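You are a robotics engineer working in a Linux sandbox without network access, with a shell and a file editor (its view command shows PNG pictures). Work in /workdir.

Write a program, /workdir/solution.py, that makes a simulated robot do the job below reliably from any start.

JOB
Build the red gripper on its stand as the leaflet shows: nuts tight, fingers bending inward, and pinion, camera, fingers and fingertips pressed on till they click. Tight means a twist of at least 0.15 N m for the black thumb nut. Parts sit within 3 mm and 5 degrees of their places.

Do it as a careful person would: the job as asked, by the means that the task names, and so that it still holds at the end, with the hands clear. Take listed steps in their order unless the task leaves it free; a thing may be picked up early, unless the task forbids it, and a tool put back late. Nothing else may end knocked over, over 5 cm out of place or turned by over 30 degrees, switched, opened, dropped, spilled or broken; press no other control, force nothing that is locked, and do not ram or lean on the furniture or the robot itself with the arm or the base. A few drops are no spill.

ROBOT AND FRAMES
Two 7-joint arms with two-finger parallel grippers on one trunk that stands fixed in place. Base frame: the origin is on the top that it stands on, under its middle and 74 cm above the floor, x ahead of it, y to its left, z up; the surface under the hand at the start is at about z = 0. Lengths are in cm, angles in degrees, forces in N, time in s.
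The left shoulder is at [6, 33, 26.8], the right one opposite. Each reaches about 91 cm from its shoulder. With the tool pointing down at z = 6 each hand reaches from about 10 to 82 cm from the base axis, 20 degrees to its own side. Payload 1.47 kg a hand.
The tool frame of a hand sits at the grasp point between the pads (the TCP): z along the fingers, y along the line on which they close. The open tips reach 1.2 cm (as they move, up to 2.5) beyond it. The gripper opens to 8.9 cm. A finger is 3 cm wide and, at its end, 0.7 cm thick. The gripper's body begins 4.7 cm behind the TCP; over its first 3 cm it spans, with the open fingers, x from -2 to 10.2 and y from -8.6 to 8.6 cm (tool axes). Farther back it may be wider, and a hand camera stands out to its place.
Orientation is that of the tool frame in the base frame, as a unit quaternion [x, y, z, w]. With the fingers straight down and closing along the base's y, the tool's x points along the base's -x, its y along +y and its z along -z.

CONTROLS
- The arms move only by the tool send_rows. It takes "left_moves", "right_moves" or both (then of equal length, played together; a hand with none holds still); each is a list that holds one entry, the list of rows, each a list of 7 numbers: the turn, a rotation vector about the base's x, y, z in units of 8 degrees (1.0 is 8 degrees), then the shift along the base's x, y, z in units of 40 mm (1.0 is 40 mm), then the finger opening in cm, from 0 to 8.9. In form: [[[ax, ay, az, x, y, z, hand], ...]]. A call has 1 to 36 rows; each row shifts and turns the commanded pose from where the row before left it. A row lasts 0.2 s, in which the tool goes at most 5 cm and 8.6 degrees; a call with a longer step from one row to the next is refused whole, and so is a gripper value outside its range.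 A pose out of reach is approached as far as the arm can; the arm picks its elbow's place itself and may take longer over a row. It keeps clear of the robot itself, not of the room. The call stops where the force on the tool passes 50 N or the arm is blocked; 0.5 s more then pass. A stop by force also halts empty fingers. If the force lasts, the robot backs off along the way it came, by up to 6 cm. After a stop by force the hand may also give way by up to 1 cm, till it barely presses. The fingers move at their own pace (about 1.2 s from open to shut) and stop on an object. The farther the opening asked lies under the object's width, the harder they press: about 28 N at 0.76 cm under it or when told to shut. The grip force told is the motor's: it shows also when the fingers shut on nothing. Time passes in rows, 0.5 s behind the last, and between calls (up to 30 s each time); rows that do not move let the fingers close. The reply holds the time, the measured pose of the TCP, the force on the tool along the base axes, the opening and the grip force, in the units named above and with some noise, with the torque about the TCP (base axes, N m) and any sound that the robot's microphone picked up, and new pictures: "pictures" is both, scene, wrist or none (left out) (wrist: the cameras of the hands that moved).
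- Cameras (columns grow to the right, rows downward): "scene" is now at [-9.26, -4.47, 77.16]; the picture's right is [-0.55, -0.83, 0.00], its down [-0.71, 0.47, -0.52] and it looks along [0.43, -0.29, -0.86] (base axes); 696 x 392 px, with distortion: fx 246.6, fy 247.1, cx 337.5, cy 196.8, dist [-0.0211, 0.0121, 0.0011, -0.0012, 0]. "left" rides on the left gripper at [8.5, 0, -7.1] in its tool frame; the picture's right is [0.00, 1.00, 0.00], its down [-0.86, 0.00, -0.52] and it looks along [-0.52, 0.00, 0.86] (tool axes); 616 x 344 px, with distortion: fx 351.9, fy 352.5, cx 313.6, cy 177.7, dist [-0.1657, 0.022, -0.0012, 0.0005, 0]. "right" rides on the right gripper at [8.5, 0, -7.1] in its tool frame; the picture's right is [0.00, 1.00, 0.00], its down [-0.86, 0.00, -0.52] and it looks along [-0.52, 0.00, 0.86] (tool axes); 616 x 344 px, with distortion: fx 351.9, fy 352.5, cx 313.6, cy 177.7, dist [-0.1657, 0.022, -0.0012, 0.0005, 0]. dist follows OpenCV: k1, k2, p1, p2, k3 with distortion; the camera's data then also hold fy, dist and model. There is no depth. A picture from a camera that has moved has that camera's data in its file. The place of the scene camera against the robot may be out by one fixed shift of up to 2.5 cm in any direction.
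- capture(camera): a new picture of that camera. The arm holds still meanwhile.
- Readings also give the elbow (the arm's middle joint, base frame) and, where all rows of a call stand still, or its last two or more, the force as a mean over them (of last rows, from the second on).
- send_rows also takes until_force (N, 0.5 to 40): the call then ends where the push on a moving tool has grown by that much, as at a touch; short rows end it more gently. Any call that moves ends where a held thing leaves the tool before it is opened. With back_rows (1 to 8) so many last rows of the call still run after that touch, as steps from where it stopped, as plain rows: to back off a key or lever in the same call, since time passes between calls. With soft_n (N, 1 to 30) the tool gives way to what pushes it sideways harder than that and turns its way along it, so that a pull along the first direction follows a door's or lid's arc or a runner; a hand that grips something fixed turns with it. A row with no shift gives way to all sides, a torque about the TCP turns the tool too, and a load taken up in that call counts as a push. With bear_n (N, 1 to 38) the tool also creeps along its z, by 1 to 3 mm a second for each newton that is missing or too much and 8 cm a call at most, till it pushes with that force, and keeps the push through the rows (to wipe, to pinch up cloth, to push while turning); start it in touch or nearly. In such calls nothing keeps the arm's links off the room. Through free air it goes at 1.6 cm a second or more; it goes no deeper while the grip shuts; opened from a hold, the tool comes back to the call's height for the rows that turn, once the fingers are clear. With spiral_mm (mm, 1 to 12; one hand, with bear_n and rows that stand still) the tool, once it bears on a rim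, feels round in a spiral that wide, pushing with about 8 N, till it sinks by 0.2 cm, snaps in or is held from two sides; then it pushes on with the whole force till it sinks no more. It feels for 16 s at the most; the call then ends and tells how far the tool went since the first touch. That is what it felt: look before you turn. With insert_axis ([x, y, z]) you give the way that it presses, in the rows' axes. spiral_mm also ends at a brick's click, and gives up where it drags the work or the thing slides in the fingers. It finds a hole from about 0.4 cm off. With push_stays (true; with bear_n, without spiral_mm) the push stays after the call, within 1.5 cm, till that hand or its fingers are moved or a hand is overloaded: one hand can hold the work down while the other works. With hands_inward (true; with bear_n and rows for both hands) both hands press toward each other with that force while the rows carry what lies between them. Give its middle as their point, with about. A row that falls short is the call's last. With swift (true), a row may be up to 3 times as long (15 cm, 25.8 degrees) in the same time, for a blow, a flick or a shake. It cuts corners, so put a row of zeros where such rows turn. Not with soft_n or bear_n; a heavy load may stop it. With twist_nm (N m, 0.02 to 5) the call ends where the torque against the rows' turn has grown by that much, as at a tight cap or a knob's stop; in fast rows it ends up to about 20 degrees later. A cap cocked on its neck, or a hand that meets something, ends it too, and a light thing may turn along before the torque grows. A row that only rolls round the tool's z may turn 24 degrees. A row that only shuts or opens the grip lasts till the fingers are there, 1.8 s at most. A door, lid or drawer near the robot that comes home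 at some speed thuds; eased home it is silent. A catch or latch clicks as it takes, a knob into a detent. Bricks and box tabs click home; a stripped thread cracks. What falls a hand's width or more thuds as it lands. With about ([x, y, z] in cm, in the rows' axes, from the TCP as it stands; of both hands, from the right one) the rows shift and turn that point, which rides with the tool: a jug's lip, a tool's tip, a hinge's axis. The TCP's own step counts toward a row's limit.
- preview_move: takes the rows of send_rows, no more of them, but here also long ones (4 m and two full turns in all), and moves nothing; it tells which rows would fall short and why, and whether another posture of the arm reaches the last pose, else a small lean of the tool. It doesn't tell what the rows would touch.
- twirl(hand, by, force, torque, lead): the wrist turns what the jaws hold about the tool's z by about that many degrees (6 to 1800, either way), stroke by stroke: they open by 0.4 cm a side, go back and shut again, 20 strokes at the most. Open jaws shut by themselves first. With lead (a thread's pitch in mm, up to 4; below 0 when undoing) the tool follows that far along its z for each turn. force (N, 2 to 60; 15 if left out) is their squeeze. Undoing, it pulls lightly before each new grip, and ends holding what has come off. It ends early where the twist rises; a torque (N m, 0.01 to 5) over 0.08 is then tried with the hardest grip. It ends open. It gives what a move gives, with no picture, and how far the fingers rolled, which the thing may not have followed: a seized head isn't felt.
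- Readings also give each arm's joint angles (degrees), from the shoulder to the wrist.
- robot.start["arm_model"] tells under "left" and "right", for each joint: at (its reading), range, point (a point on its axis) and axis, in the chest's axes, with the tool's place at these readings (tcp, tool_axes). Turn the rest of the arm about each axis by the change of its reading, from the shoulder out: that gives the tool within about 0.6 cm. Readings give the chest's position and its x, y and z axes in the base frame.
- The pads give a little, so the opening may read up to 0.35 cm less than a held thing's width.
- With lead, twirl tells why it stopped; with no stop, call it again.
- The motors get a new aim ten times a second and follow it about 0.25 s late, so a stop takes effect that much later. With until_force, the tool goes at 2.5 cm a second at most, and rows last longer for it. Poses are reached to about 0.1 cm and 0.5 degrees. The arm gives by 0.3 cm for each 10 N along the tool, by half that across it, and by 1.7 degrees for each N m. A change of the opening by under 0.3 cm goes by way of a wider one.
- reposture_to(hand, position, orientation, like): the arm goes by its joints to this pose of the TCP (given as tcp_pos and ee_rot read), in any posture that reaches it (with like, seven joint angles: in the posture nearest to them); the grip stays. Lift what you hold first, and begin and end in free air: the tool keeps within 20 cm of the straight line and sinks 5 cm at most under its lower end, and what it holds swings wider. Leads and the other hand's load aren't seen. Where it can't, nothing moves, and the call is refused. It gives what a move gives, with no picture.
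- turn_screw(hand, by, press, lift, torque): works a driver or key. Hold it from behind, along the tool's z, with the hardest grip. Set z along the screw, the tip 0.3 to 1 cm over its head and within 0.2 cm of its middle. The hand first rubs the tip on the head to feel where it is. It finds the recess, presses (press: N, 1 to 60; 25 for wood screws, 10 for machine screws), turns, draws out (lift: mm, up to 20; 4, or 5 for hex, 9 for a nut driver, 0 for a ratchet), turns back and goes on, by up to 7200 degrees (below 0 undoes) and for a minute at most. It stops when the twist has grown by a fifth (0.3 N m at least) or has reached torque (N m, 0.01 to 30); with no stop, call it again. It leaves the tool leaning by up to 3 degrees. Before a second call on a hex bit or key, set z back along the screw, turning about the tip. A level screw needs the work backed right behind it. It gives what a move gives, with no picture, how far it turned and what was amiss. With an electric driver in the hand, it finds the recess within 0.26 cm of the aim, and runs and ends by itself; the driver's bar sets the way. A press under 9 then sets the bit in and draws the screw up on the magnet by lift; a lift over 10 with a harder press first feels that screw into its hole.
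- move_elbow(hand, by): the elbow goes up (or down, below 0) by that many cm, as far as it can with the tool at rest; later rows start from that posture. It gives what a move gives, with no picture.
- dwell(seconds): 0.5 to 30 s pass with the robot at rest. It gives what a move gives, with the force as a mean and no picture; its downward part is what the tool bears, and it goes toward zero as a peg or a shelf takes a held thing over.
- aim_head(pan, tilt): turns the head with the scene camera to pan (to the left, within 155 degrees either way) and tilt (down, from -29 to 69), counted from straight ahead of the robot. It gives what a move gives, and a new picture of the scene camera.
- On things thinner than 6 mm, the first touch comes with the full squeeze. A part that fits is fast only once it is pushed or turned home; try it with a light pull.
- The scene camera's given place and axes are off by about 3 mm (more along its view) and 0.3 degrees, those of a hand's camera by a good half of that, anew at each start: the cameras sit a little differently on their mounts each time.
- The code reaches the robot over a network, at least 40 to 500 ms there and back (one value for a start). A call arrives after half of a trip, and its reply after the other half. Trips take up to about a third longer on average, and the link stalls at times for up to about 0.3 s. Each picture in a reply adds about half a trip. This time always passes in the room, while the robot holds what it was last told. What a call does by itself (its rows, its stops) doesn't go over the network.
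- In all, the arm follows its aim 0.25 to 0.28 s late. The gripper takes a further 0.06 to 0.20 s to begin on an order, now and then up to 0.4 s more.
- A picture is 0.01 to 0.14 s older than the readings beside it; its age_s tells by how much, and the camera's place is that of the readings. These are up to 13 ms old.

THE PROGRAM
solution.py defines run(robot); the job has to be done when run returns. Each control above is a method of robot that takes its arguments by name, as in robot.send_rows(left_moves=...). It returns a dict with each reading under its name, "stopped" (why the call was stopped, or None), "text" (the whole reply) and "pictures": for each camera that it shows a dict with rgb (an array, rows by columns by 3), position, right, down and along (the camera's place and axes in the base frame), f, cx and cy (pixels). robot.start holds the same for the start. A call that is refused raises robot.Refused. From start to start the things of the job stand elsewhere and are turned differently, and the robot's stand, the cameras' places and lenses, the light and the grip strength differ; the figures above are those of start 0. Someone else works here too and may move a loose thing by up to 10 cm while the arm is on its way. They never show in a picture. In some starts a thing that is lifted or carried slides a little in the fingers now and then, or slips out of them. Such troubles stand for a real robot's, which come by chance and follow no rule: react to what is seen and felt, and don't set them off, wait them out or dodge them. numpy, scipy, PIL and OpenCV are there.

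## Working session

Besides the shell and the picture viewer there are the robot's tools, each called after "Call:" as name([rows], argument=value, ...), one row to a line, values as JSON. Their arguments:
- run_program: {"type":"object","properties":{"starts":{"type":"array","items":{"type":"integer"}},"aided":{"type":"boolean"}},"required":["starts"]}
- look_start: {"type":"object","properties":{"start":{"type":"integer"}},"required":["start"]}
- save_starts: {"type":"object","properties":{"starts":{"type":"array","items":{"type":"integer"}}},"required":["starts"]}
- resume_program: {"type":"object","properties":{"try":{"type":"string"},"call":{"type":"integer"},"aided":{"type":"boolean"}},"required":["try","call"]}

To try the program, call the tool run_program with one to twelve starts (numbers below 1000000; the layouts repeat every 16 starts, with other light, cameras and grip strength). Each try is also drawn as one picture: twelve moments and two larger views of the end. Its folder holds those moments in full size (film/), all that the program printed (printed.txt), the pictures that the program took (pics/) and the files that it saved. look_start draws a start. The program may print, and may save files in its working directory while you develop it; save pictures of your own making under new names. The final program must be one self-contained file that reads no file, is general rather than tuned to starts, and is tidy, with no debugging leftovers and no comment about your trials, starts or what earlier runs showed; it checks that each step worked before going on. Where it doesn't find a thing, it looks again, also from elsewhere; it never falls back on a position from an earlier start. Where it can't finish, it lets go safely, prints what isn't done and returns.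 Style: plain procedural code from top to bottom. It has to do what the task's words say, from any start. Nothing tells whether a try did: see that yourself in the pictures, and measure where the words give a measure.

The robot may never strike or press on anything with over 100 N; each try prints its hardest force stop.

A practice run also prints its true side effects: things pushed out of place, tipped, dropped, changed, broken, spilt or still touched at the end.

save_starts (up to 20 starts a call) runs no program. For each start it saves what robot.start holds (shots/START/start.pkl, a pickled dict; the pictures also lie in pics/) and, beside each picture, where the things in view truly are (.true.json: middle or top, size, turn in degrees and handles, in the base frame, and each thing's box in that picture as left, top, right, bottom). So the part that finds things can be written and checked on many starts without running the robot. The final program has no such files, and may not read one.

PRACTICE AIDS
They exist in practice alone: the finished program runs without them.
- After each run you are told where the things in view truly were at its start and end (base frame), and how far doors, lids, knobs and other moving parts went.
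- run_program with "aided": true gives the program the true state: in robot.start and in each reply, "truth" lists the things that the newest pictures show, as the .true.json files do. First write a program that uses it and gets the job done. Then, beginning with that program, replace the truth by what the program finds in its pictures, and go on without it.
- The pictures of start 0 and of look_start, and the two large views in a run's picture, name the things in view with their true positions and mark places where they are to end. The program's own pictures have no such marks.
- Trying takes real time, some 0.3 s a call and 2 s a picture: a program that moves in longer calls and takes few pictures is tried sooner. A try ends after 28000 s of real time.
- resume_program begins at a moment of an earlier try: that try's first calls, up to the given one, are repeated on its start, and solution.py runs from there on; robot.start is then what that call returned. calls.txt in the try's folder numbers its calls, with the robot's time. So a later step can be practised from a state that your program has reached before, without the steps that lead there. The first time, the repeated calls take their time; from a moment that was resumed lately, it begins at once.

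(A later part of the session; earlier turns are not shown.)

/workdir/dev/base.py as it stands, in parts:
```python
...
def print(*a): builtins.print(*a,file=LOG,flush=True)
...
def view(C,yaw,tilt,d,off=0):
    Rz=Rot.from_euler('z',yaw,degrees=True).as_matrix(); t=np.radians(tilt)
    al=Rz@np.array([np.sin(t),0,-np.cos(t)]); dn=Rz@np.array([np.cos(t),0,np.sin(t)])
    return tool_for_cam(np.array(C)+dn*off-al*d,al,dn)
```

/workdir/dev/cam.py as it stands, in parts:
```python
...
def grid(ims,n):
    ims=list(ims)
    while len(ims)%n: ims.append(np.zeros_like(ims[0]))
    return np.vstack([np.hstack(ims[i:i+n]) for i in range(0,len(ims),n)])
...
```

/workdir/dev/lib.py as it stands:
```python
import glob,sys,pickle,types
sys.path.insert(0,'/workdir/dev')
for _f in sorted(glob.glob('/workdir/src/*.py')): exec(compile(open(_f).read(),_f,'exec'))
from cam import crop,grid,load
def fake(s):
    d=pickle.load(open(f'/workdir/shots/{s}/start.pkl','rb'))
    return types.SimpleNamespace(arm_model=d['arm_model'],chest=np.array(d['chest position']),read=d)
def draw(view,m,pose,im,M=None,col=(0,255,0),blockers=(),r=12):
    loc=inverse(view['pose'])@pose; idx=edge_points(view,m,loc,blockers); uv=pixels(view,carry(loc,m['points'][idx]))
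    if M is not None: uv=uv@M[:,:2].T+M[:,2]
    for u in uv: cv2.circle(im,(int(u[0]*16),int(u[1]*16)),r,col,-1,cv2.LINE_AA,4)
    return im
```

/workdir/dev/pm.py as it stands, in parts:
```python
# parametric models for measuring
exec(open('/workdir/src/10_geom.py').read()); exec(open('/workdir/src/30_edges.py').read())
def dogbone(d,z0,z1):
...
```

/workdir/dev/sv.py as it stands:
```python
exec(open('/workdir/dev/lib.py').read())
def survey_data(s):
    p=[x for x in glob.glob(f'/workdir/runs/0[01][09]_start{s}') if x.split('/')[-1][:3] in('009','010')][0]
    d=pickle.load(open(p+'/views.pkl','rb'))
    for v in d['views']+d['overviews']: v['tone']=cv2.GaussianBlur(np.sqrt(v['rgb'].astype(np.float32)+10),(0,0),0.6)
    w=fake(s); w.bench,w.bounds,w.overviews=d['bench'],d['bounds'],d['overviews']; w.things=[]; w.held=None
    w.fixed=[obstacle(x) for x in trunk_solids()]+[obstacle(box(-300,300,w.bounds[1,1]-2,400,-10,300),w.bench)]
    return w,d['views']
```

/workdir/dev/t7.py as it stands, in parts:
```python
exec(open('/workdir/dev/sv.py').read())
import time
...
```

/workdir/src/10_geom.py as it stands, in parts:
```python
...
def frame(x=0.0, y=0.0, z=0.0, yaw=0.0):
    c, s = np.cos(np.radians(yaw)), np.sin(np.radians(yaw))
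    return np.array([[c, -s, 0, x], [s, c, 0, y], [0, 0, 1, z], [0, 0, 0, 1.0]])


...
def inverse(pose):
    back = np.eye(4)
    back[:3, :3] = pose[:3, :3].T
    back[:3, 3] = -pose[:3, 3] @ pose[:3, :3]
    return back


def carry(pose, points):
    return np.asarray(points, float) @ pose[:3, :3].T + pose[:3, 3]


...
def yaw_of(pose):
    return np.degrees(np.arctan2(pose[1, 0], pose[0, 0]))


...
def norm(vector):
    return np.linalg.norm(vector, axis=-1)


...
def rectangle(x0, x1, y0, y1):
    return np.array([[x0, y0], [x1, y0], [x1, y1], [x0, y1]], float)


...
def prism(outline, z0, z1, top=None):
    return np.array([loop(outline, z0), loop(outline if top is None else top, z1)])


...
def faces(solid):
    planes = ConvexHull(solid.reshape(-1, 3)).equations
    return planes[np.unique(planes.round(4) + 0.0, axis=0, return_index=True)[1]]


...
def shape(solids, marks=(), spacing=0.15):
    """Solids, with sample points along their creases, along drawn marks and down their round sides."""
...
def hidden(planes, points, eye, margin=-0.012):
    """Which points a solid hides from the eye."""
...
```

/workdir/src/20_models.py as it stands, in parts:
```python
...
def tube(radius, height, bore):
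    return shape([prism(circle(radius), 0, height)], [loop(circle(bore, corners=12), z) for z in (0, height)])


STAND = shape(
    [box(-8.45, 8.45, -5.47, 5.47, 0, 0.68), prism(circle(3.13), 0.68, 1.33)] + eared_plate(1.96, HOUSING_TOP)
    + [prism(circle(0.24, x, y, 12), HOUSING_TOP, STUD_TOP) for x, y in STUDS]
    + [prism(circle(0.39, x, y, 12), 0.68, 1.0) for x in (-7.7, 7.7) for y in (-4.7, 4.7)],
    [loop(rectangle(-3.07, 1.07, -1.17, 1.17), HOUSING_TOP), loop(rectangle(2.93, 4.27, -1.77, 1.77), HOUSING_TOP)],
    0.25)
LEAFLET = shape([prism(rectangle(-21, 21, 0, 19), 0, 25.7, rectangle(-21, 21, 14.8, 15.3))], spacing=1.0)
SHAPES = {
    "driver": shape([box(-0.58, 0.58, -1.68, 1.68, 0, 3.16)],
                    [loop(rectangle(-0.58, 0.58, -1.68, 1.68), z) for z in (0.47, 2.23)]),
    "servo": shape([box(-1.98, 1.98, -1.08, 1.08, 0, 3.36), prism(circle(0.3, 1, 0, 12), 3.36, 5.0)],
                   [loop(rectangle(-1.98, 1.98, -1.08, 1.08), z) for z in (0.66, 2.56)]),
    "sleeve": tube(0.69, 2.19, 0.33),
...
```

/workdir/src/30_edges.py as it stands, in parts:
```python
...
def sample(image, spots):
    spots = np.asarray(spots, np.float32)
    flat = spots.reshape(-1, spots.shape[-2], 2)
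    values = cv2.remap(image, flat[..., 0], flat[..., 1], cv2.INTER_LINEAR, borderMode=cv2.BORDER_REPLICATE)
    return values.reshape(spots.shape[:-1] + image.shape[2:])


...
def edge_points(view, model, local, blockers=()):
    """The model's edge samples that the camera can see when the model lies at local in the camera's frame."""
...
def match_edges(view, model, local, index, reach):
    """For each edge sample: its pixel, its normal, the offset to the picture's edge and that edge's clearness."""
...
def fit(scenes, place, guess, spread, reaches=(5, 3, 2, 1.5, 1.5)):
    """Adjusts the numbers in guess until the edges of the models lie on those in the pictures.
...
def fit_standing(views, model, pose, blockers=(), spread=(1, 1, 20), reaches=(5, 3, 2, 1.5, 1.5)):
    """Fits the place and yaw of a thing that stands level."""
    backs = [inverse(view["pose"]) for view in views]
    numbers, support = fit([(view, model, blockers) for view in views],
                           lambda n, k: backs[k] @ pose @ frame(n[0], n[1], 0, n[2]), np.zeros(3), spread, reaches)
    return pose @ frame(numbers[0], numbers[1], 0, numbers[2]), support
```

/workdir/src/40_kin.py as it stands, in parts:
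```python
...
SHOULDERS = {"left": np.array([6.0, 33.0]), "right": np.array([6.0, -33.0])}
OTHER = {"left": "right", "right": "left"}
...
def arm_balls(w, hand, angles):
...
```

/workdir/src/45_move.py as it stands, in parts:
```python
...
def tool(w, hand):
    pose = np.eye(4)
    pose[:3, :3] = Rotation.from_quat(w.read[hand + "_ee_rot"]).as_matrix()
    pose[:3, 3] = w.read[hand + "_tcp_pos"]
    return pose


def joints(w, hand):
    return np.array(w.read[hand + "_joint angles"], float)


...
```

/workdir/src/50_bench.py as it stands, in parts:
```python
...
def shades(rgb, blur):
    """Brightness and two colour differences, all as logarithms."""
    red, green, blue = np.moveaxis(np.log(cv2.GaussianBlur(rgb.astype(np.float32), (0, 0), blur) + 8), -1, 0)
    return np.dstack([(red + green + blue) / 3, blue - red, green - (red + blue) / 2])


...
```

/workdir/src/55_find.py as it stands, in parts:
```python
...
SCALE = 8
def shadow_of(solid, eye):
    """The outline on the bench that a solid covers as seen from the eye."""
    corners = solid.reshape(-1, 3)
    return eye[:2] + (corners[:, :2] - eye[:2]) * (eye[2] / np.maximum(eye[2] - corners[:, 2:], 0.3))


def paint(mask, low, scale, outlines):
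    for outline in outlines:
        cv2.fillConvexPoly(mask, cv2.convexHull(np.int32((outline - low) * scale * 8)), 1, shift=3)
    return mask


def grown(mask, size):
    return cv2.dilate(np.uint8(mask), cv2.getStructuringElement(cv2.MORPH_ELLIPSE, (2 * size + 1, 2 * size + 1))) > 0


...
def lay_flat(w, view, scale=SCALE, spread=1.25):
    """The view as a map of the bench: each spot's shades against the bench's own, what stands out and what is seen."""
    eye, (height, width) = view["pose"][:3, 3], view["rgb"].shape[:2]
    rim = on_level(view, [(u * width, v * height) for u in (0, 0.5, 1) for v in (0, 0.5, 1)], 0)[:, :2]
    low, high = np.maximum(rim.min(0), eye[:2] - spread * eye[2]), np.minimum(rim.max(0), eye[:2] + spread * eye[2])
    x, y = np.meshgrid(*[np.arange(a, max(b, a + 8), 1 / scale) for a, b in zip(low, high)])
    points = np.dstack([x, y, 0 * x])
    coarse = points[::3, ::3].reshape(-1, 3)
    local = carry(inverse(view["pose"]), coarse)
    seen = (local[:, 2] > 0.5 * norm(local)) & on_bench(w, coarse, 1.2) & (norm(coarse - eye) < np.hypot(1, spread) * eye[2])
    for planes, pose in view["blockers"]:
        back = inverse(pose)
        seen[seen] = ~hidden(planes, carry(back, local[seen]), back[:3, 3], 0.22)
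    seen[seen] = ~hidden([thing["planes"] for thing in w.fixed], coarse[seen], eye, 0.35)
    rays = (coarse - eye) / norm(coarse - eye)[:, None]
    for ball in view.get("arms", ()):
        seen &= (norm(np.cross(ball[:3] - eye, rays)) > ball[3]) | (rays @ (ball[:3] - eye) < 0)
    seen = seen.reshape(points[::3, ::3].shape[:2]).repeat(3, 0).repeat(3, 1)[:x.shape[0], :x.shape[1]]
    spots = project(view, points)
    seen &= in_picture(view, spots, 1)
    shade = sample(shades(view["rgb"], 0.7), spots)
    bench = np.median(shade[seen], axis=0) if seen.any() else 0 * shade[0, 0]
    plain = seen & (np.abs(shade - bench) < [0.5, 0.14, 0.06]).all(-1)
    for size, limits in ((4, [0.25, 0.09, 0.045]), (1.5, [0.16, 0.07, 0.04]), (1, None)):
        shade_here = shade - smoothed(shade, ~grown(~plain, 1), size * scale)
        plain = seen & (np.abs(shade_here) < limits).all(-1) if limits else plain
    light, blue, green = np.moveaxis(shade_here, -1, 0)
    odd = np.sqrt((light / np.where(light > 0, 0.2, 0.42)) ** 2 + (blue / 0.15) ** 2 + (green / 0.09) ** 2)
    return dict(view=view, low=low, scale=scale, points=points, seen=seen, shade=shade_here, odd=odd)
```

```bash
cd /workdir && cat >> src/20_models.py <<'EOF'
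SHAPES["stand"] = STAND
SHAPES["other gear"] = tube(0.98, 1.6, 0.3)
COUNTS = {"driver": 1, "servo": 1, "sleeve": 4, "deck": 1, "pinion": 1, "slider": 2, "cover": 1, "nut": 4, "camera": 1,
          "finger": 2, "fingertip": 2}
TINTS = {"red": ["cover", "finger"], "yellow": ["pinion", "slider", "other gear"],
         "grey": ["driver", "servo", "sleeve", "deck", "nut", "camera", "fingertip"]}
ROUND = ("sleeve", "pinion", "nut", "camera", "other gear")
TWO_WAY = ("driver", "deck", "cover", "fingertip")
EOF
python - <<'EOF'
s=open('/workdir/src/55_find.py').read()
a=s.index("    light, blue, green = np.moveaxis(shade_here, -1, 0)")
s=s[:a]+'''    light, blue, green = np.moveaxis(shade_here, -1, 0)
    odd = seen & ((light / np.where(light > 0, 0.22, 0.48)) ** 2 + (blue / 0.2) ** 2 + (green / 0.11) ** 2 > 1)
    across = carry(inverse(w.bench), points)[..., 1]
    pale = odd & (blue < -0.65) & (green > 0.1) & (light > -0.2)
    band = np.abs(across - w.stripe) < 2
    stripe = np.median(shade_here[band & pale], axis=0) if (band & pale).sum() > 12 * scale ** 2 else np.array([0.1, -1.1, 0.3])
    rest = shade_here - np.clip(shade_here @ stripe / (stripe @ stripe), 0, 1.12)[..., None] * stripe
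    painted = band & odd & (np.abs(rest) < [0.27, 0.12, 0.08]).all(-1)
    odd = cv2.morphologyEx(np.uint8(odd & ~painted), cv2.MORPH_OPEN, np.ones((3, 3), np.uint8)) > 0
    tints = {"red": (blue < -0.55) & (green < 0.2 * blue), "yellow": (blue < -0.7) & (green > -0.05 * blue) & (green < -0.5 * blue),
             "grey": (blue > -0.75) & (blue < 0.45) & (np.abs(green) < 0.4)}
    return dict(view=view, low=low, scale=scale, points=points, seen=seen, bare=seen & ~odd & ~painted, odd=odd, painted=painted,
                light=light, tints=tints, pale=across[pale])


def on_map(flat, layer, points):
    spots = (points[..., :2] - flat["low"]) * flat["scale"]
    inside = ((spots >= 0) & (spots < flat["seen"].shape[::-1])).all(-1)
    return inside & (sample(np.uint8(layer) * 255, spots) > 127)


def find_stripe(w, views):
    """Where the painted line runs along the bench, so that it isn't taken for a thing."""
    across = np.concatenate([lay_flat(w, view, 3)["pale"] for view in views])
    counts, edges = np.histogram(across, np.arange(w.bounds[0, 1], w.bounds[1, 1], 0.25))
    w.stripe = edges[np.convolve(counts, np.ones(7), "same").argmax()] + 0.125


def find_leaflets(w, views):
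    """Finds the standing leaflets as large patches where no picture shows the bench."""
    x, y = np.meshgrid(np.arange(-170, 170, 0.5), np.arange(w.bounds[0, 1], w.bounds[1, 1] + 12, 0.5))
    points, covered = carry(w.bench, np.dstack([x, y, 0 * x])), np.zeros(x.shape, np.float32)
    for flats in ([lay_flat(w, view, 2, 2.2) for view in w.overviews], [lay_flat(w, view, 4, 1.6) for view in views]):
        covered[np.any([on_map(flat, flat["odd"], points) for flat in flats], axis=0)] = 1
        covered[np.any([on_map(flat, flat["bare"] | flat["painted"], points) for flat in flats], axis=0)] = -1
    u, v = np.meshgrid(np.arange(-30, 30.1, 0.5), np.arange(-22, 22.1, 0.5))
    tries = []
    for yaw in np.arange(-30, 31, 1.5):
        along, back = np.moveaxis(carry(frame(yaw=-yaw), np.dstack([u, v, 0 * u]))[..., :2] + [0, 9], -1, 0)
        inside, around = (np.abs(along) < 21) & (back > 0) & (back < 18), (np.abs(along) < 24) & (back > -3) & (back < 12)
        score = (cv2.filter2D(np.minimum(covered, 3 * covered), -1, np.float32(inside), borderType=cv2.BORDER_CONSTANT)
                 + cv2.filter2D(np.float32(covered < 0), -1, np.float32(around & ~inside), borderType=cv2.BORDER_CONSTANT)) / 4
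        tries.append((yaw, score))
    found = []
    while True:
        yaw, score = max(tries, key=lambda pair: pair[1].max())
        row, column = np.unravel_index(score.argmax(), score.shape)
        if score[row, column] < 450:
            return found
        found.append((w.bench @ frame(x[row, column], y[row, column], 0, yaw) @ frame(y=-9), score.max()))
        for yaw, score in tries:
            score[:, max(column - 80, 0):column + 80] = 0


def resting_poses(kind):
    """The ways in which a part can lie on the bench, upright first."""
    corners, poses = SHAPES[kind]["corners"], [np.eye(4)]
    middle = corners.mean(0) * [1, 1, 0] + [0, 0, SHAPES[kind]["points"][:, 2].mean()]
    for plane in faces(corners):
        down, base = plane[:3], corners[np.abs(corners @ plane[:3] + plane[3]) < 0.02]
        pose = np.eye(4)
        pose[:3, :3] = Rotation.align_vectors([[0, 0, -1]], [down])[0].as_matrix()
        pose[2, 3] = -plane[3]
        outline = cv2.convexHull(np.float32(carry(pose, base)[:, :2]))
        steady = cv2.pointPolygonTest(outline, tuple(map(float, carry(pose, middle)[:2])), True) > (-0.1 if kind in ROUND else 0.1)
        alike = [-known[2, :3] for known in poses]
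        if kind in TWO_WAY:
            alike += [known * [-1, -1, 1] for known in alike]
        if kind in ("sleeve", "pinion"):
            alike += [-known for known in alike]
        if steady and all(abs(down[2] - known[2]) > 0.08 if kind in ROUND else down @ known < 0.97 for known in alike):
            poses.append(pose)
    return poses


def outlines_of(kind, pose, eye):
    return [shadow_of(carry(pose, solid), eye) for solid in SHAPES[kind]["solids"]]


def middle_of(kind, pose):
    corners = SHAPES[kind]["corners"]
    return carry(pose, (corners.min(0) + corners.max(0)) / 2)


def likeness(patch, kind, pose):
    """How well the part's outline at this pose agrees with the patch of the map, and the outline's mask."""
    mask = paint(np.zeros(patch["blob"].shape, np.uint8), patch["low"], SCALE, outlines_of(kind, pose, patch["eye"])) > 0
    shown = mask & ~patch["unseen"]
    if shown.sum() < max(0.7 * mask.sum(), 10):
        return 0.0, mask
    spill = (patch["blob"] & grown(mask, 7) & ~grown(mask, 2)).sum()
    return patch[kind][shown].sum() / (shown.sum() + 1.5 * spill) * (shown.sum() / mask.sum()) ** 0.5, mask


def placings(patch, kind, rest):
    """The few poses of a part, resting in this way, that cover the patch best."""
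    upright = rest[2, 2] > 0.99
    yaws = [0] if kind in ROUND and abs(rest[2, 2]) > 0.99 else range(0, 180 if upright and kind in TWO_WAY else 360, 10)
    spot, found = np.argwhere(patch["blob"]).mean(0)[::-1] / SCALE + patch["low"], []
    for yaw in yaws:
        pose = frame(yaw=yaw) @ rest
        middle = middle_of(kind, pose)
        shrink = 1 - middle[2] / patch["eye"][2]
        pose = frame(*(patch["eye"][:2] + (spot - patch["eye"][:2]) * shrink - middle[:2])) @ pose
        outlines = outlines_of(kind, pose, patch["eye"])
        low, high = np.vstack(outlines).min(0) - 0.8, np.vstack(outlines).max(0) + 0.8
        size = np.int32((high - low) * SCALE)[::-1]
        if (size > patch["blob"].shape).any():
            return []
        mask = paint(np.zeros(size, np.uint8), low, SCALE, outlines)
        score = (cv2.matchTemplate(patch[kind], np.float32(mask), cv2.TM_CCORR)
                 - 0.5 * cv2.matchTemplate(np.float32(patch["blob"]), np.float32(grown(mask, 5) & ~grown(mask, 1)), cv2.TM_CCORR)) / mask.sum()
        best, at = cv2.minMaxLoc(score)[1::2]
        found.append((best, frame(*((patch["low"] + np.array(at) / SCALE - low) * shrink)) @ pose))
    peaks = [found[k] for k in range(len(found)) if found[k][0] >= max(found[k - 1][0], found[(k + 1) % len(found)][0])]
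    peaks.sort(key=lambda pair: -pair[0])
    return [pose for score, pose in peaks[:4] if score > max(0.3, peaks[0][0] - 0.15)]


def name_blob(flat, blob, kinds, tipped):
    """The part that explains this blob best, or None."""
    rows, columns = np.nonzero(blob)
    area, margin = len(rows) / SCALE ** 2, int((2.5 + 0.35 * np.sqrt(len(rows)) / SCALE) * SCALE)
    corner = np.array([columns.min(), rows.min()]) - margin
    cut = lambda layer: np.pad(layer, margin)[rows.min():rows.max() + 2 * margin, columns.min():columns.max() + 2 * margin]
    patch = dict(blob=cut(blob), unseen=~cut(flat["bare"] | flat["odd"]), low=flat["low"] + corner / SCALE, eye=flat["view"]["pose"][:3, 3])
    sharpness = flat["view"]["focal"][0] / norm(flat["points"][blob].mean(0) - patch["eye"])
    light = np.percentile(flat["light"][blob], [30, 90])
    best = None
    for tint, members in TINTS.items():
        for kind in kinds:
            if kind not in members + ["stand"] * (tint == "grey") or flat["tints"][tint][blob].mean() < 0.25:
                continue
            if kind in ("nut", "camera", "fingertip", "servo") and light[0] > -0.45 or kind == "sleeve" and light[1] < -0.2:
                continue
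            size = np.sort(np.ptp(SHAPES[kind]["corners"], axis=0))
            if not 0.25 * size[0] * size[1] < area < 7 * size[1] * size[2] + 6:
                continue
            patch[kind] = np.float32(cut(np.where(flat["odd"], np.where(blob & flat["tints"][tint], 1, 0.2), 0)
                                         + flat["bare"] * (0.45 if kind == "sleeve" else -1)))
            for rest in resting_poses(kind) if kind in tipped else [np.eye(4)]:
                for pose in placings(patch, kind, rest):
                    if likeness(patch, kind, pose)[0] < 0.35:
                        continue
                    pose, support = fit_standing([flat["view"]], SHAPES[kind], pose, reaches=(max(2.5, 0.25 * sharpness), 2.5, 1.5, 1.5))
                    agreement, mask = likeness(patch, kind, pose)
                    score = agreement + support - 0.08 * (rest[2, 2] < 0.99)
                    if best is None or score > best["score"]:
                        best = dict(kind=kind, pose=pose, score=score, agreement=agreement, support=support, sharpness=sharpness)
    return best


def things_in(flat, kinds, tipped=()):
    """What stands on the bench in this map: named parts, and the outlines of anything else."""
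    eye, found = flat["view"]["pose"][:3, 3], []
    left = flat["odd"].copy()
    for _ in range(3):
        count, labels, stats = cv2.connectedComponentsWithStats(np.uint8(grown(left, 2) | flat["painted"] & grown(left, 7)))[:3]
        for label in range(1, count):
            blob = (labels == label) & left
            if blob.sum() < 0.7 * SCALE ** 2:
                left &= ~blob
                continue
            thing = name_blob(flat, blob, kinds, tipped)
            if thing and thing["score"] > 1.05:
                left &= ~grown(paint(np.zeros(left.shape, np.uint8), flat["low"], SCALE, outlines_of(thing["kind"], thing["pose"], eye)), 4)
                found.append(thing)
            else:
                left &= ~blob
                found.append(dict(kind=None, best=thing, outline=cv2.convexHull(np.float32(flat["points"][blob][:, :2]))[:, 0], cut=(grown(blob, 2) & ~flat["seen"]).any()))
        left = cv2.morphologyEx(np.uint8(left), cv2.MORPH_OPEN, np.ones((5, 5), np.uint8)) > 0
    return found
'''
open('/workdir/src/55_find.py','w').write(s)
s=open('/workdir/src/30_edges.py').read()
s=s.replace('''    backs = [inverse(view["pose"]) for view in views]
    numbers, support = fit([(view, model, blockers) for view in views],
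                           lambda n, k: backs[k] @ pose @ frame(n[0], n[1], 0, n[2]), np.zeros(3), spread, reaches)
    return pose @ frame(numbers[0], numbers[1], 0, numbers[2]), support''','''    backs = [inverse(view["pose"]) for view in views]
    moved = lambda n: frame(*(pose[:2, 3] + n[:2]), 0, n[2]) @ frame(*-pose[:2, 3]) @ pose
    numbers, support = fit([(view, model, blockers) for view in views], lambda n, k: backs[k] @ moved(n),
                           np.zeros(3), spread, reaches)
    return moved(numbers), support''')
open('/workdir/src/30_edges.py','w').write(s)
EOF
cat > dev/t8.py <<'EOF'
exec(open('/workdir/dev/sv.py').read())
import json,time
np.set_printoptions(precision=2,suppress=True,linewidth=200)
for k in COUNTS: print(k,[(-p[2,:3]).round(2).tolist() for p in resting_poses(k)])
ims=[]
for s in range(16):
    w,vs=survey_data(s); t=time.time(); w.stripe=999
    for v in w.overviews: v['arms']=np.vstack([np.vstack([arm_balls(w,h,joints(w,h))[1][0],[[*carry(tool(w,h),[2,0,-7]),11],[*SHOULDERS[h],27,9]]]) for h in OTHER])
    find_stripe(w,vs); L=find_leaflets(w,vs)
    print(s,w.stripe,[((inverse(w.bench)@p)[:2,3].round(1),round(yaw_of(inverse(w.bench)@p),1),int(sc)) for p,sc in L],round(time.time()-t,1))
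    best=max(vs+w.overviews[-1:],key=lambda v:sum(len(edge_points(v,LEAFLET,inverse(v['pose'])@p)) for p,_ in L)*(.45 if 'hand' not in v else 1))
    im=best['rgb'][:344,:616,::-1].copy()
    for p,_ in L: draw(best,LEAFLET,p,im,r=24)
    ims.append(cv2.resize(im,None,fx=.75,fy=.75))
cv2.imwrite('v/a.png',grid(ims,4))
EOF
python dev/t8.py
```

```text
driver [[-0.0, -0.0, -1.0], [-1.0, -0.0, -0.0], [-0.0, -1.0, -0.0], [0.0, -0.0, 1.0]]
servo [[-0.0, -0.0, -1.0], [-1.0, -0.0, -0.0], [-0.52, -0.0, 0.85], [-0.0, -1.0, -0.0], [0.0, 1.0, -0.0], [1.0, -0.0, -0.0]]
sleeve [[-0.0, -0.0, -1.0], [-0.99, -0.11, -0.0]]
deck [[-0.0, -0.0, -1.0], [-1.0, -0.0, 0.07], [-0.0, -1.0, 0.07], [0.0, -0.0, 1.0]]
pinion [[-0.0, -0.0, -1.0], [-0.99, -0.11, -0.0]]
slider [[-0.0, -0.0, -1.0], [-0.98, -0.0, 0.19], [-0.0, -0.82, 0.57], [0.35, 0.92, 0.14], [0.4, -0.0, 0.92]]
cover [[-0.0, -0.0, -1.0], [-1.0, -0.0, -0.0], [-0.0, -1.0, -0.0], [0.0, -0.0, 1.0]]
nut [[-0.0, -0.0, -1.0], [-0.99, -0.11, -0.0], [-0.87, -0.1, -0.48], [0.0, -0.0, 1.0]]
camera [[-0.0, -0.0, -1.0], [-0.99, -0.11, -0.0], [-0.83, -0.09, 0.55], [0.0, -0.0, 1.0]]
finger [[-0.0, -0.0, -1.0], [-0.91, -0.0, 0.42], [-0.0, -1.0, 0.09], [0.0, 1.0, 0.09], [0.99, -0.0, -0.13]]
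fingertip [[-0.0, -0.0, -1.0], [-1.0, -0.0, -0.0], [-0.0, -1.0, -0.0], [0.0, -0.0, 1.0]]
0 19.19109590896167 [(array([42.2, 50.6]), np.float64(1.5), 930), (array([-27.2,  49.6]), np.float64(-1.5), 678)] 3.4
1 19.20380112101371 [(array([-14.6,  50.2]), np.float64(9.0), 903)] 2.7
2 19.080712740816562 [(array([-6.3, 50.2]), np.float64(1.5), 921), (array([-87.2,  49.7]), np.float64(-1.5), 564)] 2.4
3 19.20893875059994 [(array([32.2, 51.1]), np.float64(1.5), 927), (array([-47.5,  50.1]), np.float64(0.0), 590)] 3.0
4 14.067130691100354 [(array([-18.7,  44.7]), np.float64(-1.5), 796), (array([-92. ,  44.2]), np.float64(0.0), 485)] 2.3
5 -0.839980149865287 [(array([-34.5,  31.3]), np.float64(-3.0), 924)] 2.1
6 18.958812104034727 [(array([-47.5,  50.1]), np.float64(-3.0), 550)] 2.9
7 -0.8245610143290811 [(array([-33.3,  31.6]), np.float64(4.5), 905)] 2.3
8 -1.4572658037541721 [(array([-34. ,  32.2]), np.float64(3.0), 826)] 2.3
9 19.253694826563546 [(array([-36.7,  50.6]), np.float64(-1.5), 716), (array([44. , 47.6]), np.float64(-3.0), 513)] 3.0
10 -0.790310422904632 [(array([-38.7,  32.6]), np.float64(-1.5), 933)] 2.4
11 14.198735728531558 [(array([-13.7,  47.1]), np.float64(-1.5), 745), (array([-92. ,  44.1]), np.float64(0.0), 459)] 2.4
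12 18.705601677289412 [(array([-11.9,  50.9]), np.float64(-9.0), 919)] 2.5
13 19.18140180343843 [(array([25.8, 51.9]), np.float64(-7.5), 916), (array([-47.3,  49.8]), np.float64(1.5), 600)] 2.9
14 8.881207050640471 [(array([-3., 41.]), np.float64(3.0), 935), (array([-83.4,  42.1]), np.float64(-9.0), 760)] 2.6
15 -0.8677128756058003 [(array([-27.2,  32. ]), np.float64(-4.5), 931)] 2.2
```

```bash
cd /workdir && cat > dev/t9.py <<'EOF'
exec(open('/workdir/dev/sv.py').read())
ims=[]
for s in (6,9,4,11,1,5):
    w,vs=survey_data(s); w.stripe=999
    for v in w.overviews: v['arms']=np.vstack([np.vstack([arm_balls(w,h,joints(w,h))[1][0],[[*carry(tool(w,h),[2,0,-7]),11],[*SHOULDERS[h],27,9]]]) for h in OTHER])
    find_stripe(w,vs)
    x, y = np.meshgrid(np.arange(-170, 170, 0.5), np.arange(-30, 90, 0.5))
    points= carry(w.bench, np.dstack([x, y, 0 * x]))
    for flats in ([lay_flat(w, view, 2, 2.2) for view in w.overviews], [lay_flat(w, view, 4, 1.6) for view in vs]):
        o=np.sum([on_map(f,f['odd'],points) for f in flats],0); b=np.sum([on_map(f,f['bare'],points) for f in flats],0)
        ims.append(np.uint8(np.clip(np.dstack([b*90,0*o,o*90]),0,255))[::-1])
cv2.imwrite('v/a.png',grid(ims,2))
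EOF
python dev/t9.py
```

```text
(no output)
```

View /workdir/v/a.png

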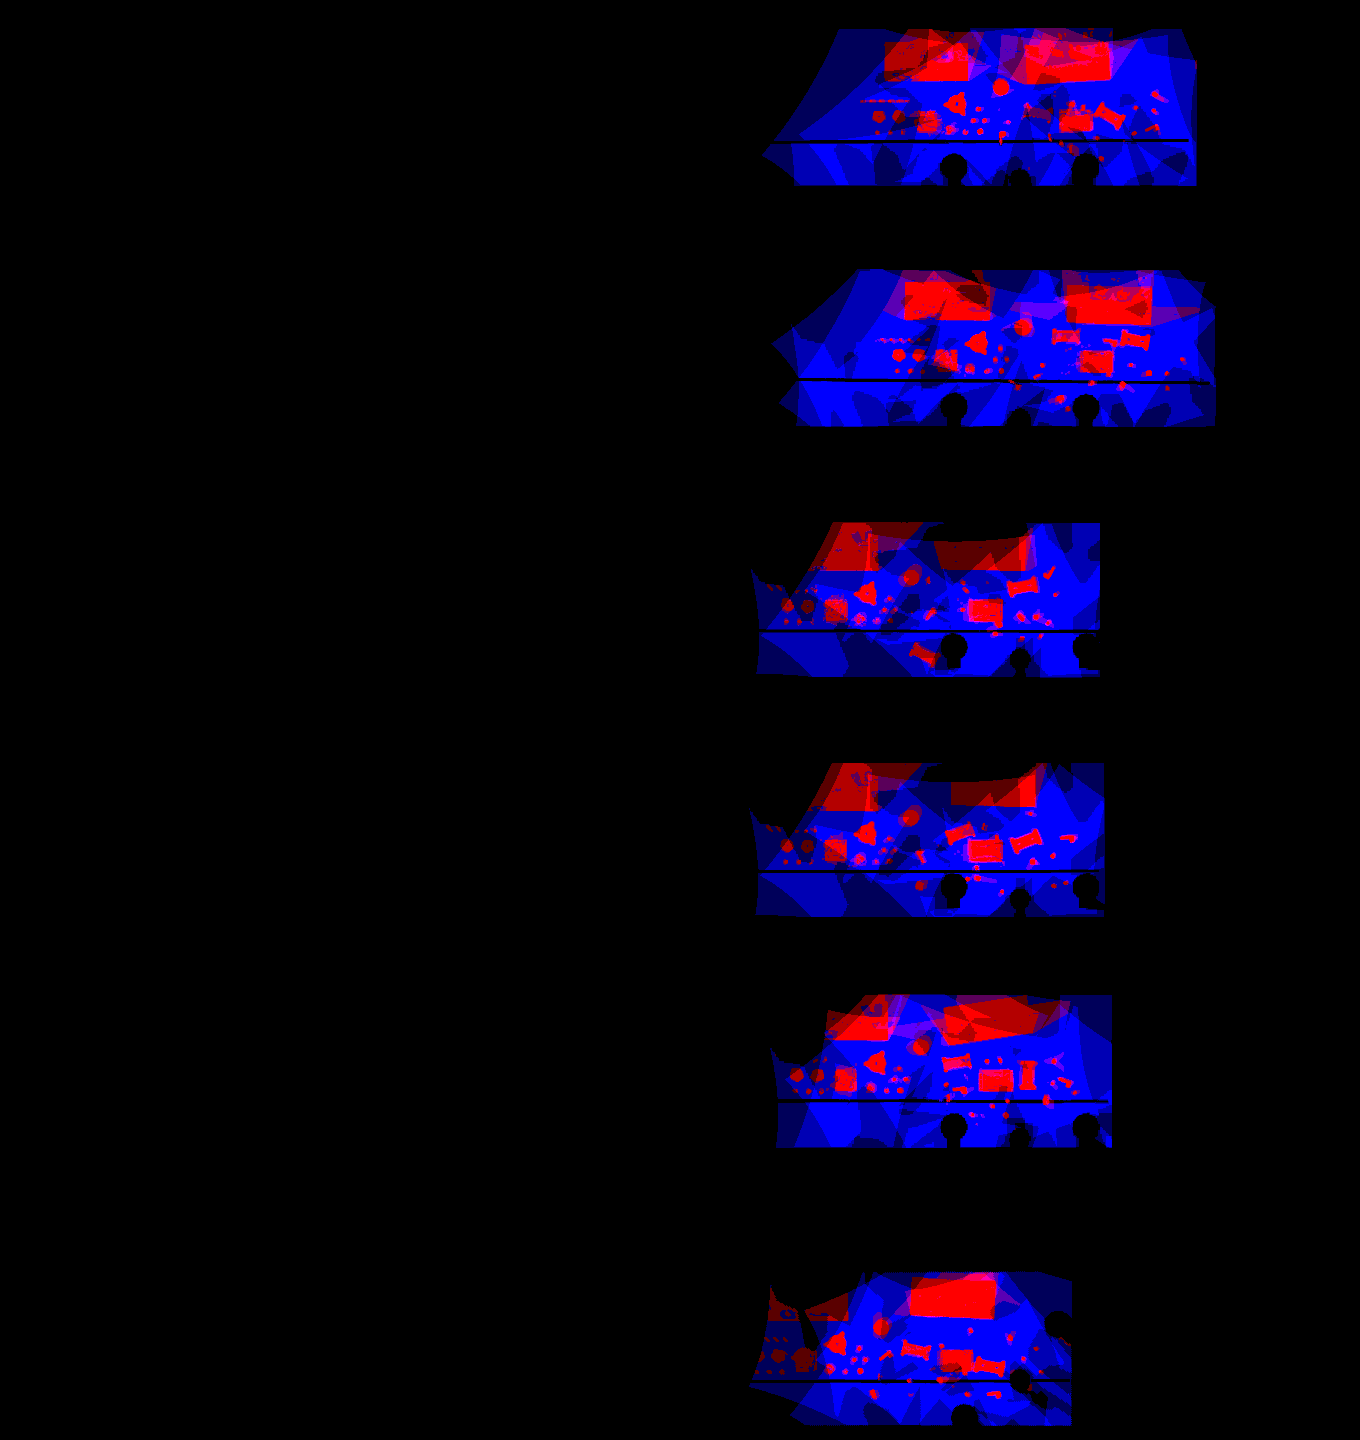

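```bash
cd /workdir && python - <<'EOF'
s=open('/workdir/src/55_find.py').read()
s=s.replace('''    bench = np.median(shade[seen], axis=0) if seen.any() else 0 * shade[0, 0]
''','''    shown = shade[seen] if seen.any() else shade[0]
    bench = np.median(shown[shown[:, 1] >= np.percentile(shown[:, 1], 75)], axis=0)
''')
s=s.replace('''hidden([thing["planes"] for thing in w.fixed], coarse[seen], eye, 0.35)''','''hidden([thing["planes"] for thing in w.fixed if thing["low"][2] < 40], coarse[seen], eye, 0.35)''')
s=s.replace("plain = seen & (np.abs(shade - bench) < [0.5, 0.14, 0.06]).all(-1)","plain = seen & (np.abs(shade - bench) < [0.5, 0.16, 0.06]).all(-1)")
open('/workdir/src/55_find.py','w').write(s)
EOF
python dev/t8.py | tail -16 | sed 's/np.float64//g;s/array//g'
```

```text
0 19.19109590896167 [(([42.2, 50.6]), (1.5), 930), (([-27.2,  49.6]), (-1.5), 678)] 3.2
1 19.20380112101371 [(([-14.6,  50.2]), (9.0), 903)] 2.6
2 19.080712740816562 [(([-6.3, 50.2]), (1.5), 921), (([-89.6,  53. ]), (-13.5), 561)] 2.6
3 19.20893875059994 [(([32.2, 51.1]), (1.5), 927), (([-47.5,  50.1]), (0.0), 590)] 3.0
4 14.067130691100354 [(([-18.7,  44.7]), (-1.5), 892), (([-92. ,  44.2]), (0.0), 484)] 2.4
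5 -0.839980149865287 [(([-34.5,  31.3]), (-3.0), 924), (([-117. ,   33.8]), (-3.0), 543)] 2.3
6 18.958812104034727 [(([24.2, 49.1]), (4.5), 897), (([-47.5,  50.1]), (-3.0), 547)] 3.1
7 -0.8245610143290811 [(([-33.3,  31.6]), (4.5), 913), (([-129.7,   36.1]), (-7.5), 578)] 2.2
8 -1.4572658037541721 [(([-34. ,  32.2]), (3.0), 915), (([-130.6,   33.4]), (-13.5), 637)] 2.4
9 19.253694826563546 [(([44.3, 48.1]), (-1.5), 933), (([-36.7,  50.6]), (-1.5), 716)] 3.1
10 -0.790310422904632 [(([-38.7,  32.6]), (-1.5), 933), (([-133.8,   34.4]), (-15.0), 665)] 2.5
11 14.198735728531558 [(([-13.7,  47.1]), (-1.5), 918), (([-101.2,   45. ]), (18.0), 538)] 2.3
12 18.705601677289412 [(([-11.9,  50.9]), (-9.0), 919)] 2.5
13 19.18140180343843 [(([25.8, 51.9]), (-7.5), 916), (([-47.3,  49.8]), (1.5), 600)] 2.9
14 8.881207050640471 [(([-3., 41.]), (3.0), 935), (([-83.4,  42.1]), (-9.0), 760)] 2.6
15 -0.8677128756058003 [(([-27.2,  32. ]), (-4.5), 931), (([-133.4,   35.7]), (-12.0), 685)] 2.3
```

View /workdir/v/a.png

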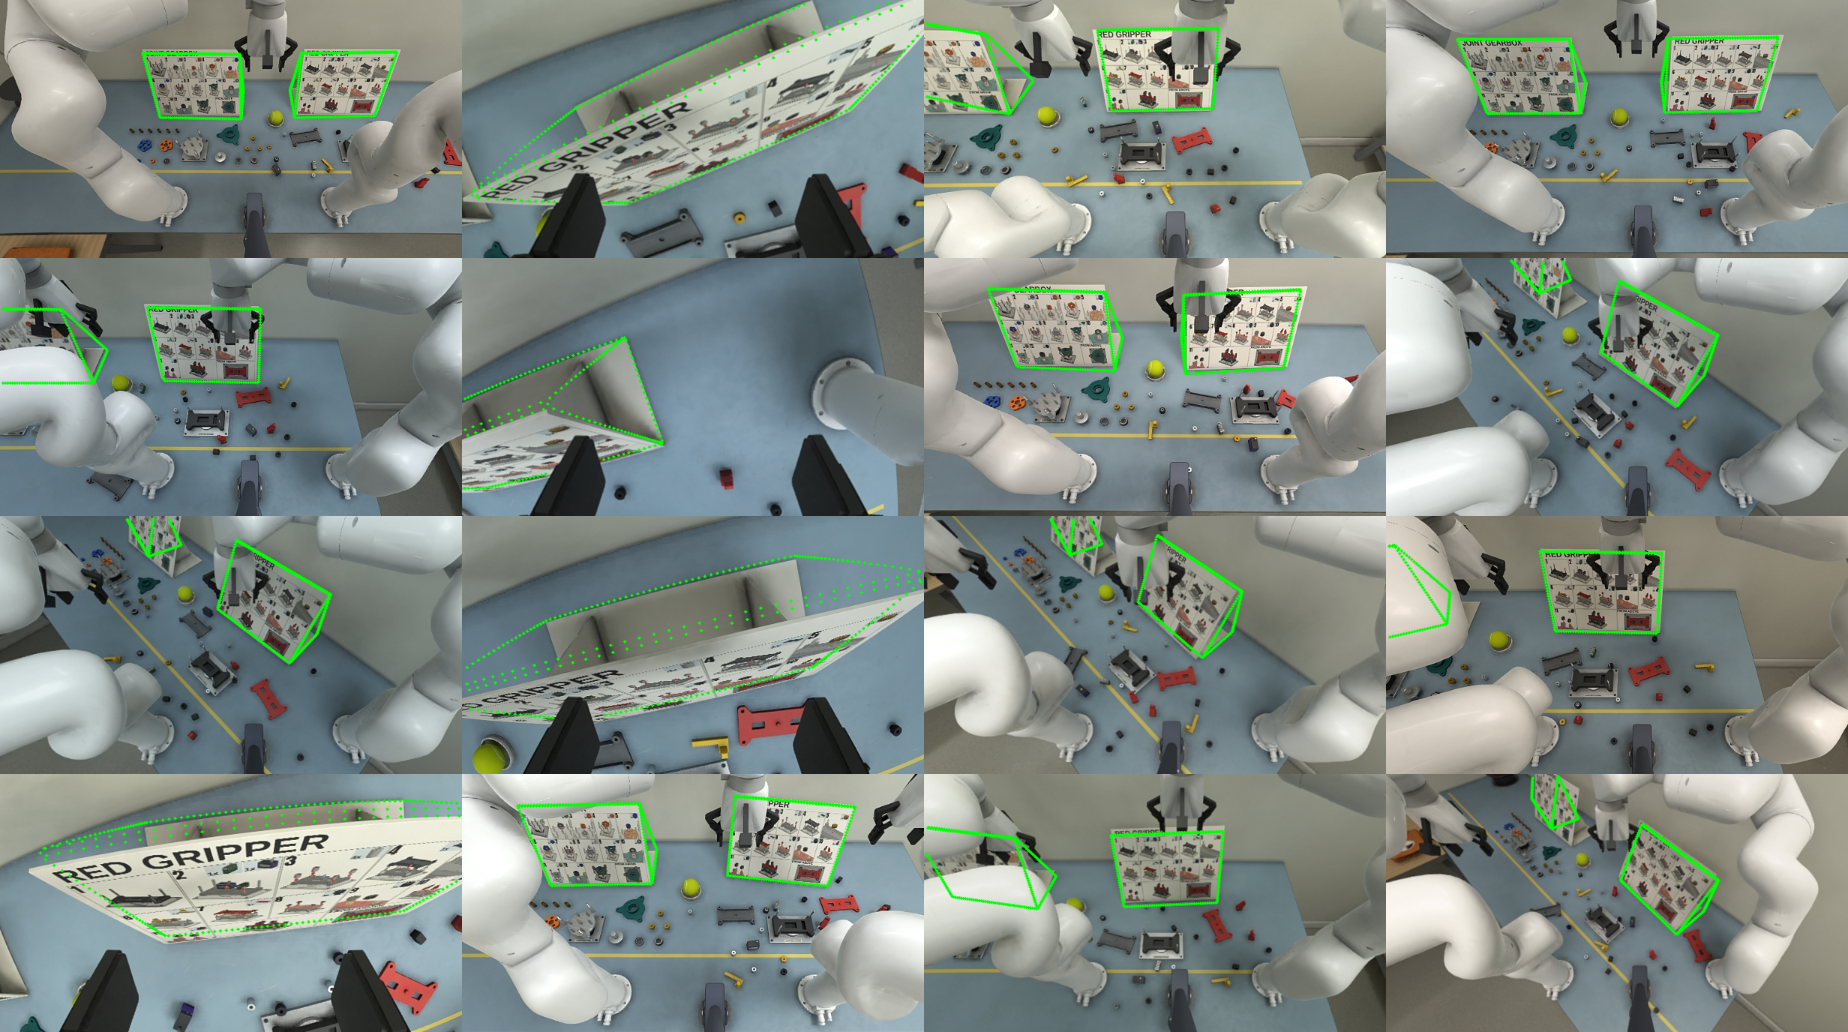

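```bash
cd /workdir && cat > dev/t10.py <<'EOF'
exec(open('/workdir/dev/sv.py').read())
np.set_printoptions(precision=2,suppress=True,linewidth=200)
D=[]
for s in (0,1,5,9,12,14,6):
    w,vs=survey_data(s); w.stripe=999
    out=[]
    for v in vs:
        sh=shades(v['rgb'],1.5)[::4,::4].reshape(-1,3); out.append(f"{v['hand'][0]}{np.median(sh[sh[:,1]>=np.percentile(sh[:,1],80)],0)[:2]}")
    print(s,*out)
    for v in w.overviews: v['arms']=np.zeros((0,4))
    find_stripe(w,vs); w.overviews=w.overviews[:1]; D.append([vs,find_leaflets(w,vs)[0][0]])
def sol(p): return [prism(rectangle(-p[0],p[0],0,p[1]),0,p[2],rectangle(-p[0],p[0],p[3],p[3]+.3))]
p=np.array([21.3,19,26.5,14.5])
def score(p,r,refit=False):
    T=shape(sol(p),spacing=1); t=0
    for d in D:
        if refit: q=fit_standing(d[0],T,d[1],spread=(2,2,3),reaches=(10,6,4,3))[0]; print((inverse(d[1])@q)[:2,3],round(yaw_of(inverse(d[1])@q),1),end=' '); d[1]=q
        for v in d[0]:
            loc=inverse(v['pose'])@d[1]; i=edge_points(v,T,loc)
            if len(i)>3: _,_,o,c=match_edges(v,T,loc,i,r); t+=((c*np.exp(-.5*(o/(r/3))**2)-.25)).sum()
    return t
for r,k in((14,1),(9,.5),(6,.3)):
    b=score(p,r,True)
    for i in list(range(4))*2:
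        for sg in(1,-1):
            for _ in range(5):
                q=p.copy(); q[i]+=sg*.5*k; c=score(q,r)
                if c>b: p,b=q,c
                else: break
    print('\n',p,b)
EOF
python dev/t10.py
```

```text
0 l[4.81 0.21] l[4.72 0.19] l[4.72 0.19] l[4.86 0.21] l[4.76 0.2 ] l[4.72 0.19] l[4.8 0.2] r[4.93 0.19] r[4.88 0.19] r[4.94 0.19] r[4.83 0.19] r[4.98 0.2 ] r[4.84 0.2 ] r[4.93 0.19]
1 l[4.89 0.24] l[4.83 0.24] l[4.89 0.24] l[4.92 0.24] l[4.96 0.24] l[4.83 0.25] l[4.88 0.24] l[4.86 0.24] r[4.99 0.21] r[5.03 0.21] r[4.96 0.21]
5 l[4.91 0.31] l[4.95 0.3 ] l[4.9  0.31] l[4.95 0.3 ] l[4.84 0.31] l[4.86 0.3 ] l[4.8  0.31] r[5.   0.29] r[5.05 0.3 ]
9 l[4.84 0.35] l[4.89 0.33] l[4.74 0.33] l[4.85 0.34] l[4.9  0.35] l[4.82 0.34] l[4.78 0.32] r[5.01 0.27] r[4.86 0.27] r[5.01 0.28] r[4.88 0.27] r[4.93 0.28] r[4.95 0.28]
12 l[5.01 0.21] l[5.1  0.21] l[5.01 0.2 ] l[5.13 0.21] l[5.05 0.21] l[4.96 0.21] l[5.01 0.21] l[5.12 0.21] r[4.86 0.22] r[4.89 0.21] r[4.82 0.21]
14 l[4.88 0.2 ] l[4.9  0.21] l[4.81 0.2 ] l[4.87 0.21] l[4.99 0.21] l[4.89 0.2 ] l[4.95 0.2 ] r[4.89 0.15] r[4.84 0.15] r[4.86 0.15] r[4.86 0.15]
6 l[4.96 0.19] l[4.89 0.18] l[4.87 0.18] l[4.8  0.18] l[4.92 0.19] l[4.94 0.19] l[4.88 0.18] r[5.16 0.16] r[5.15 0.15] r[5.03 0.16] r[5.04 0.17] r[5.   0.15] r[5.05 0.16]
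[-0.37 -0.48] -0.9 [0.15 0.06] 0.1 [ 0.16 -0.28] 0.6 [-0.28 -0.42] -0.3 [ 0.39 -0.24] 0.3 [-0.08 -0.49] -0.0 [-0.38 -0.34] -1.1 
 [21.3 19.  27.  14.5] 1391.1062422933453
[0.01 0.  ] 0.0 [0.06 0.04] 0.1 [0.09 0.  ] 0.3 [-0.03  0.05] 0.0 [ 0.39 -0.04] 0.6 [-0.12  0.01] -0.2 [-0.17  0.08] -0.2 
 [21.3 19.  27.  14.5] 1247.1355319640645
[-0. -0.] 0.0 [-0.    0.01] -0.0 [ 0.   -0.01] 0.0 [-0.  0.] -0.0 [ 0. -0.] 0.0 [-0. -0.] 0.0 [-0.  0.] -0.0 
 [21.3 19.  27.  14.5] 1077.2539120444726
```

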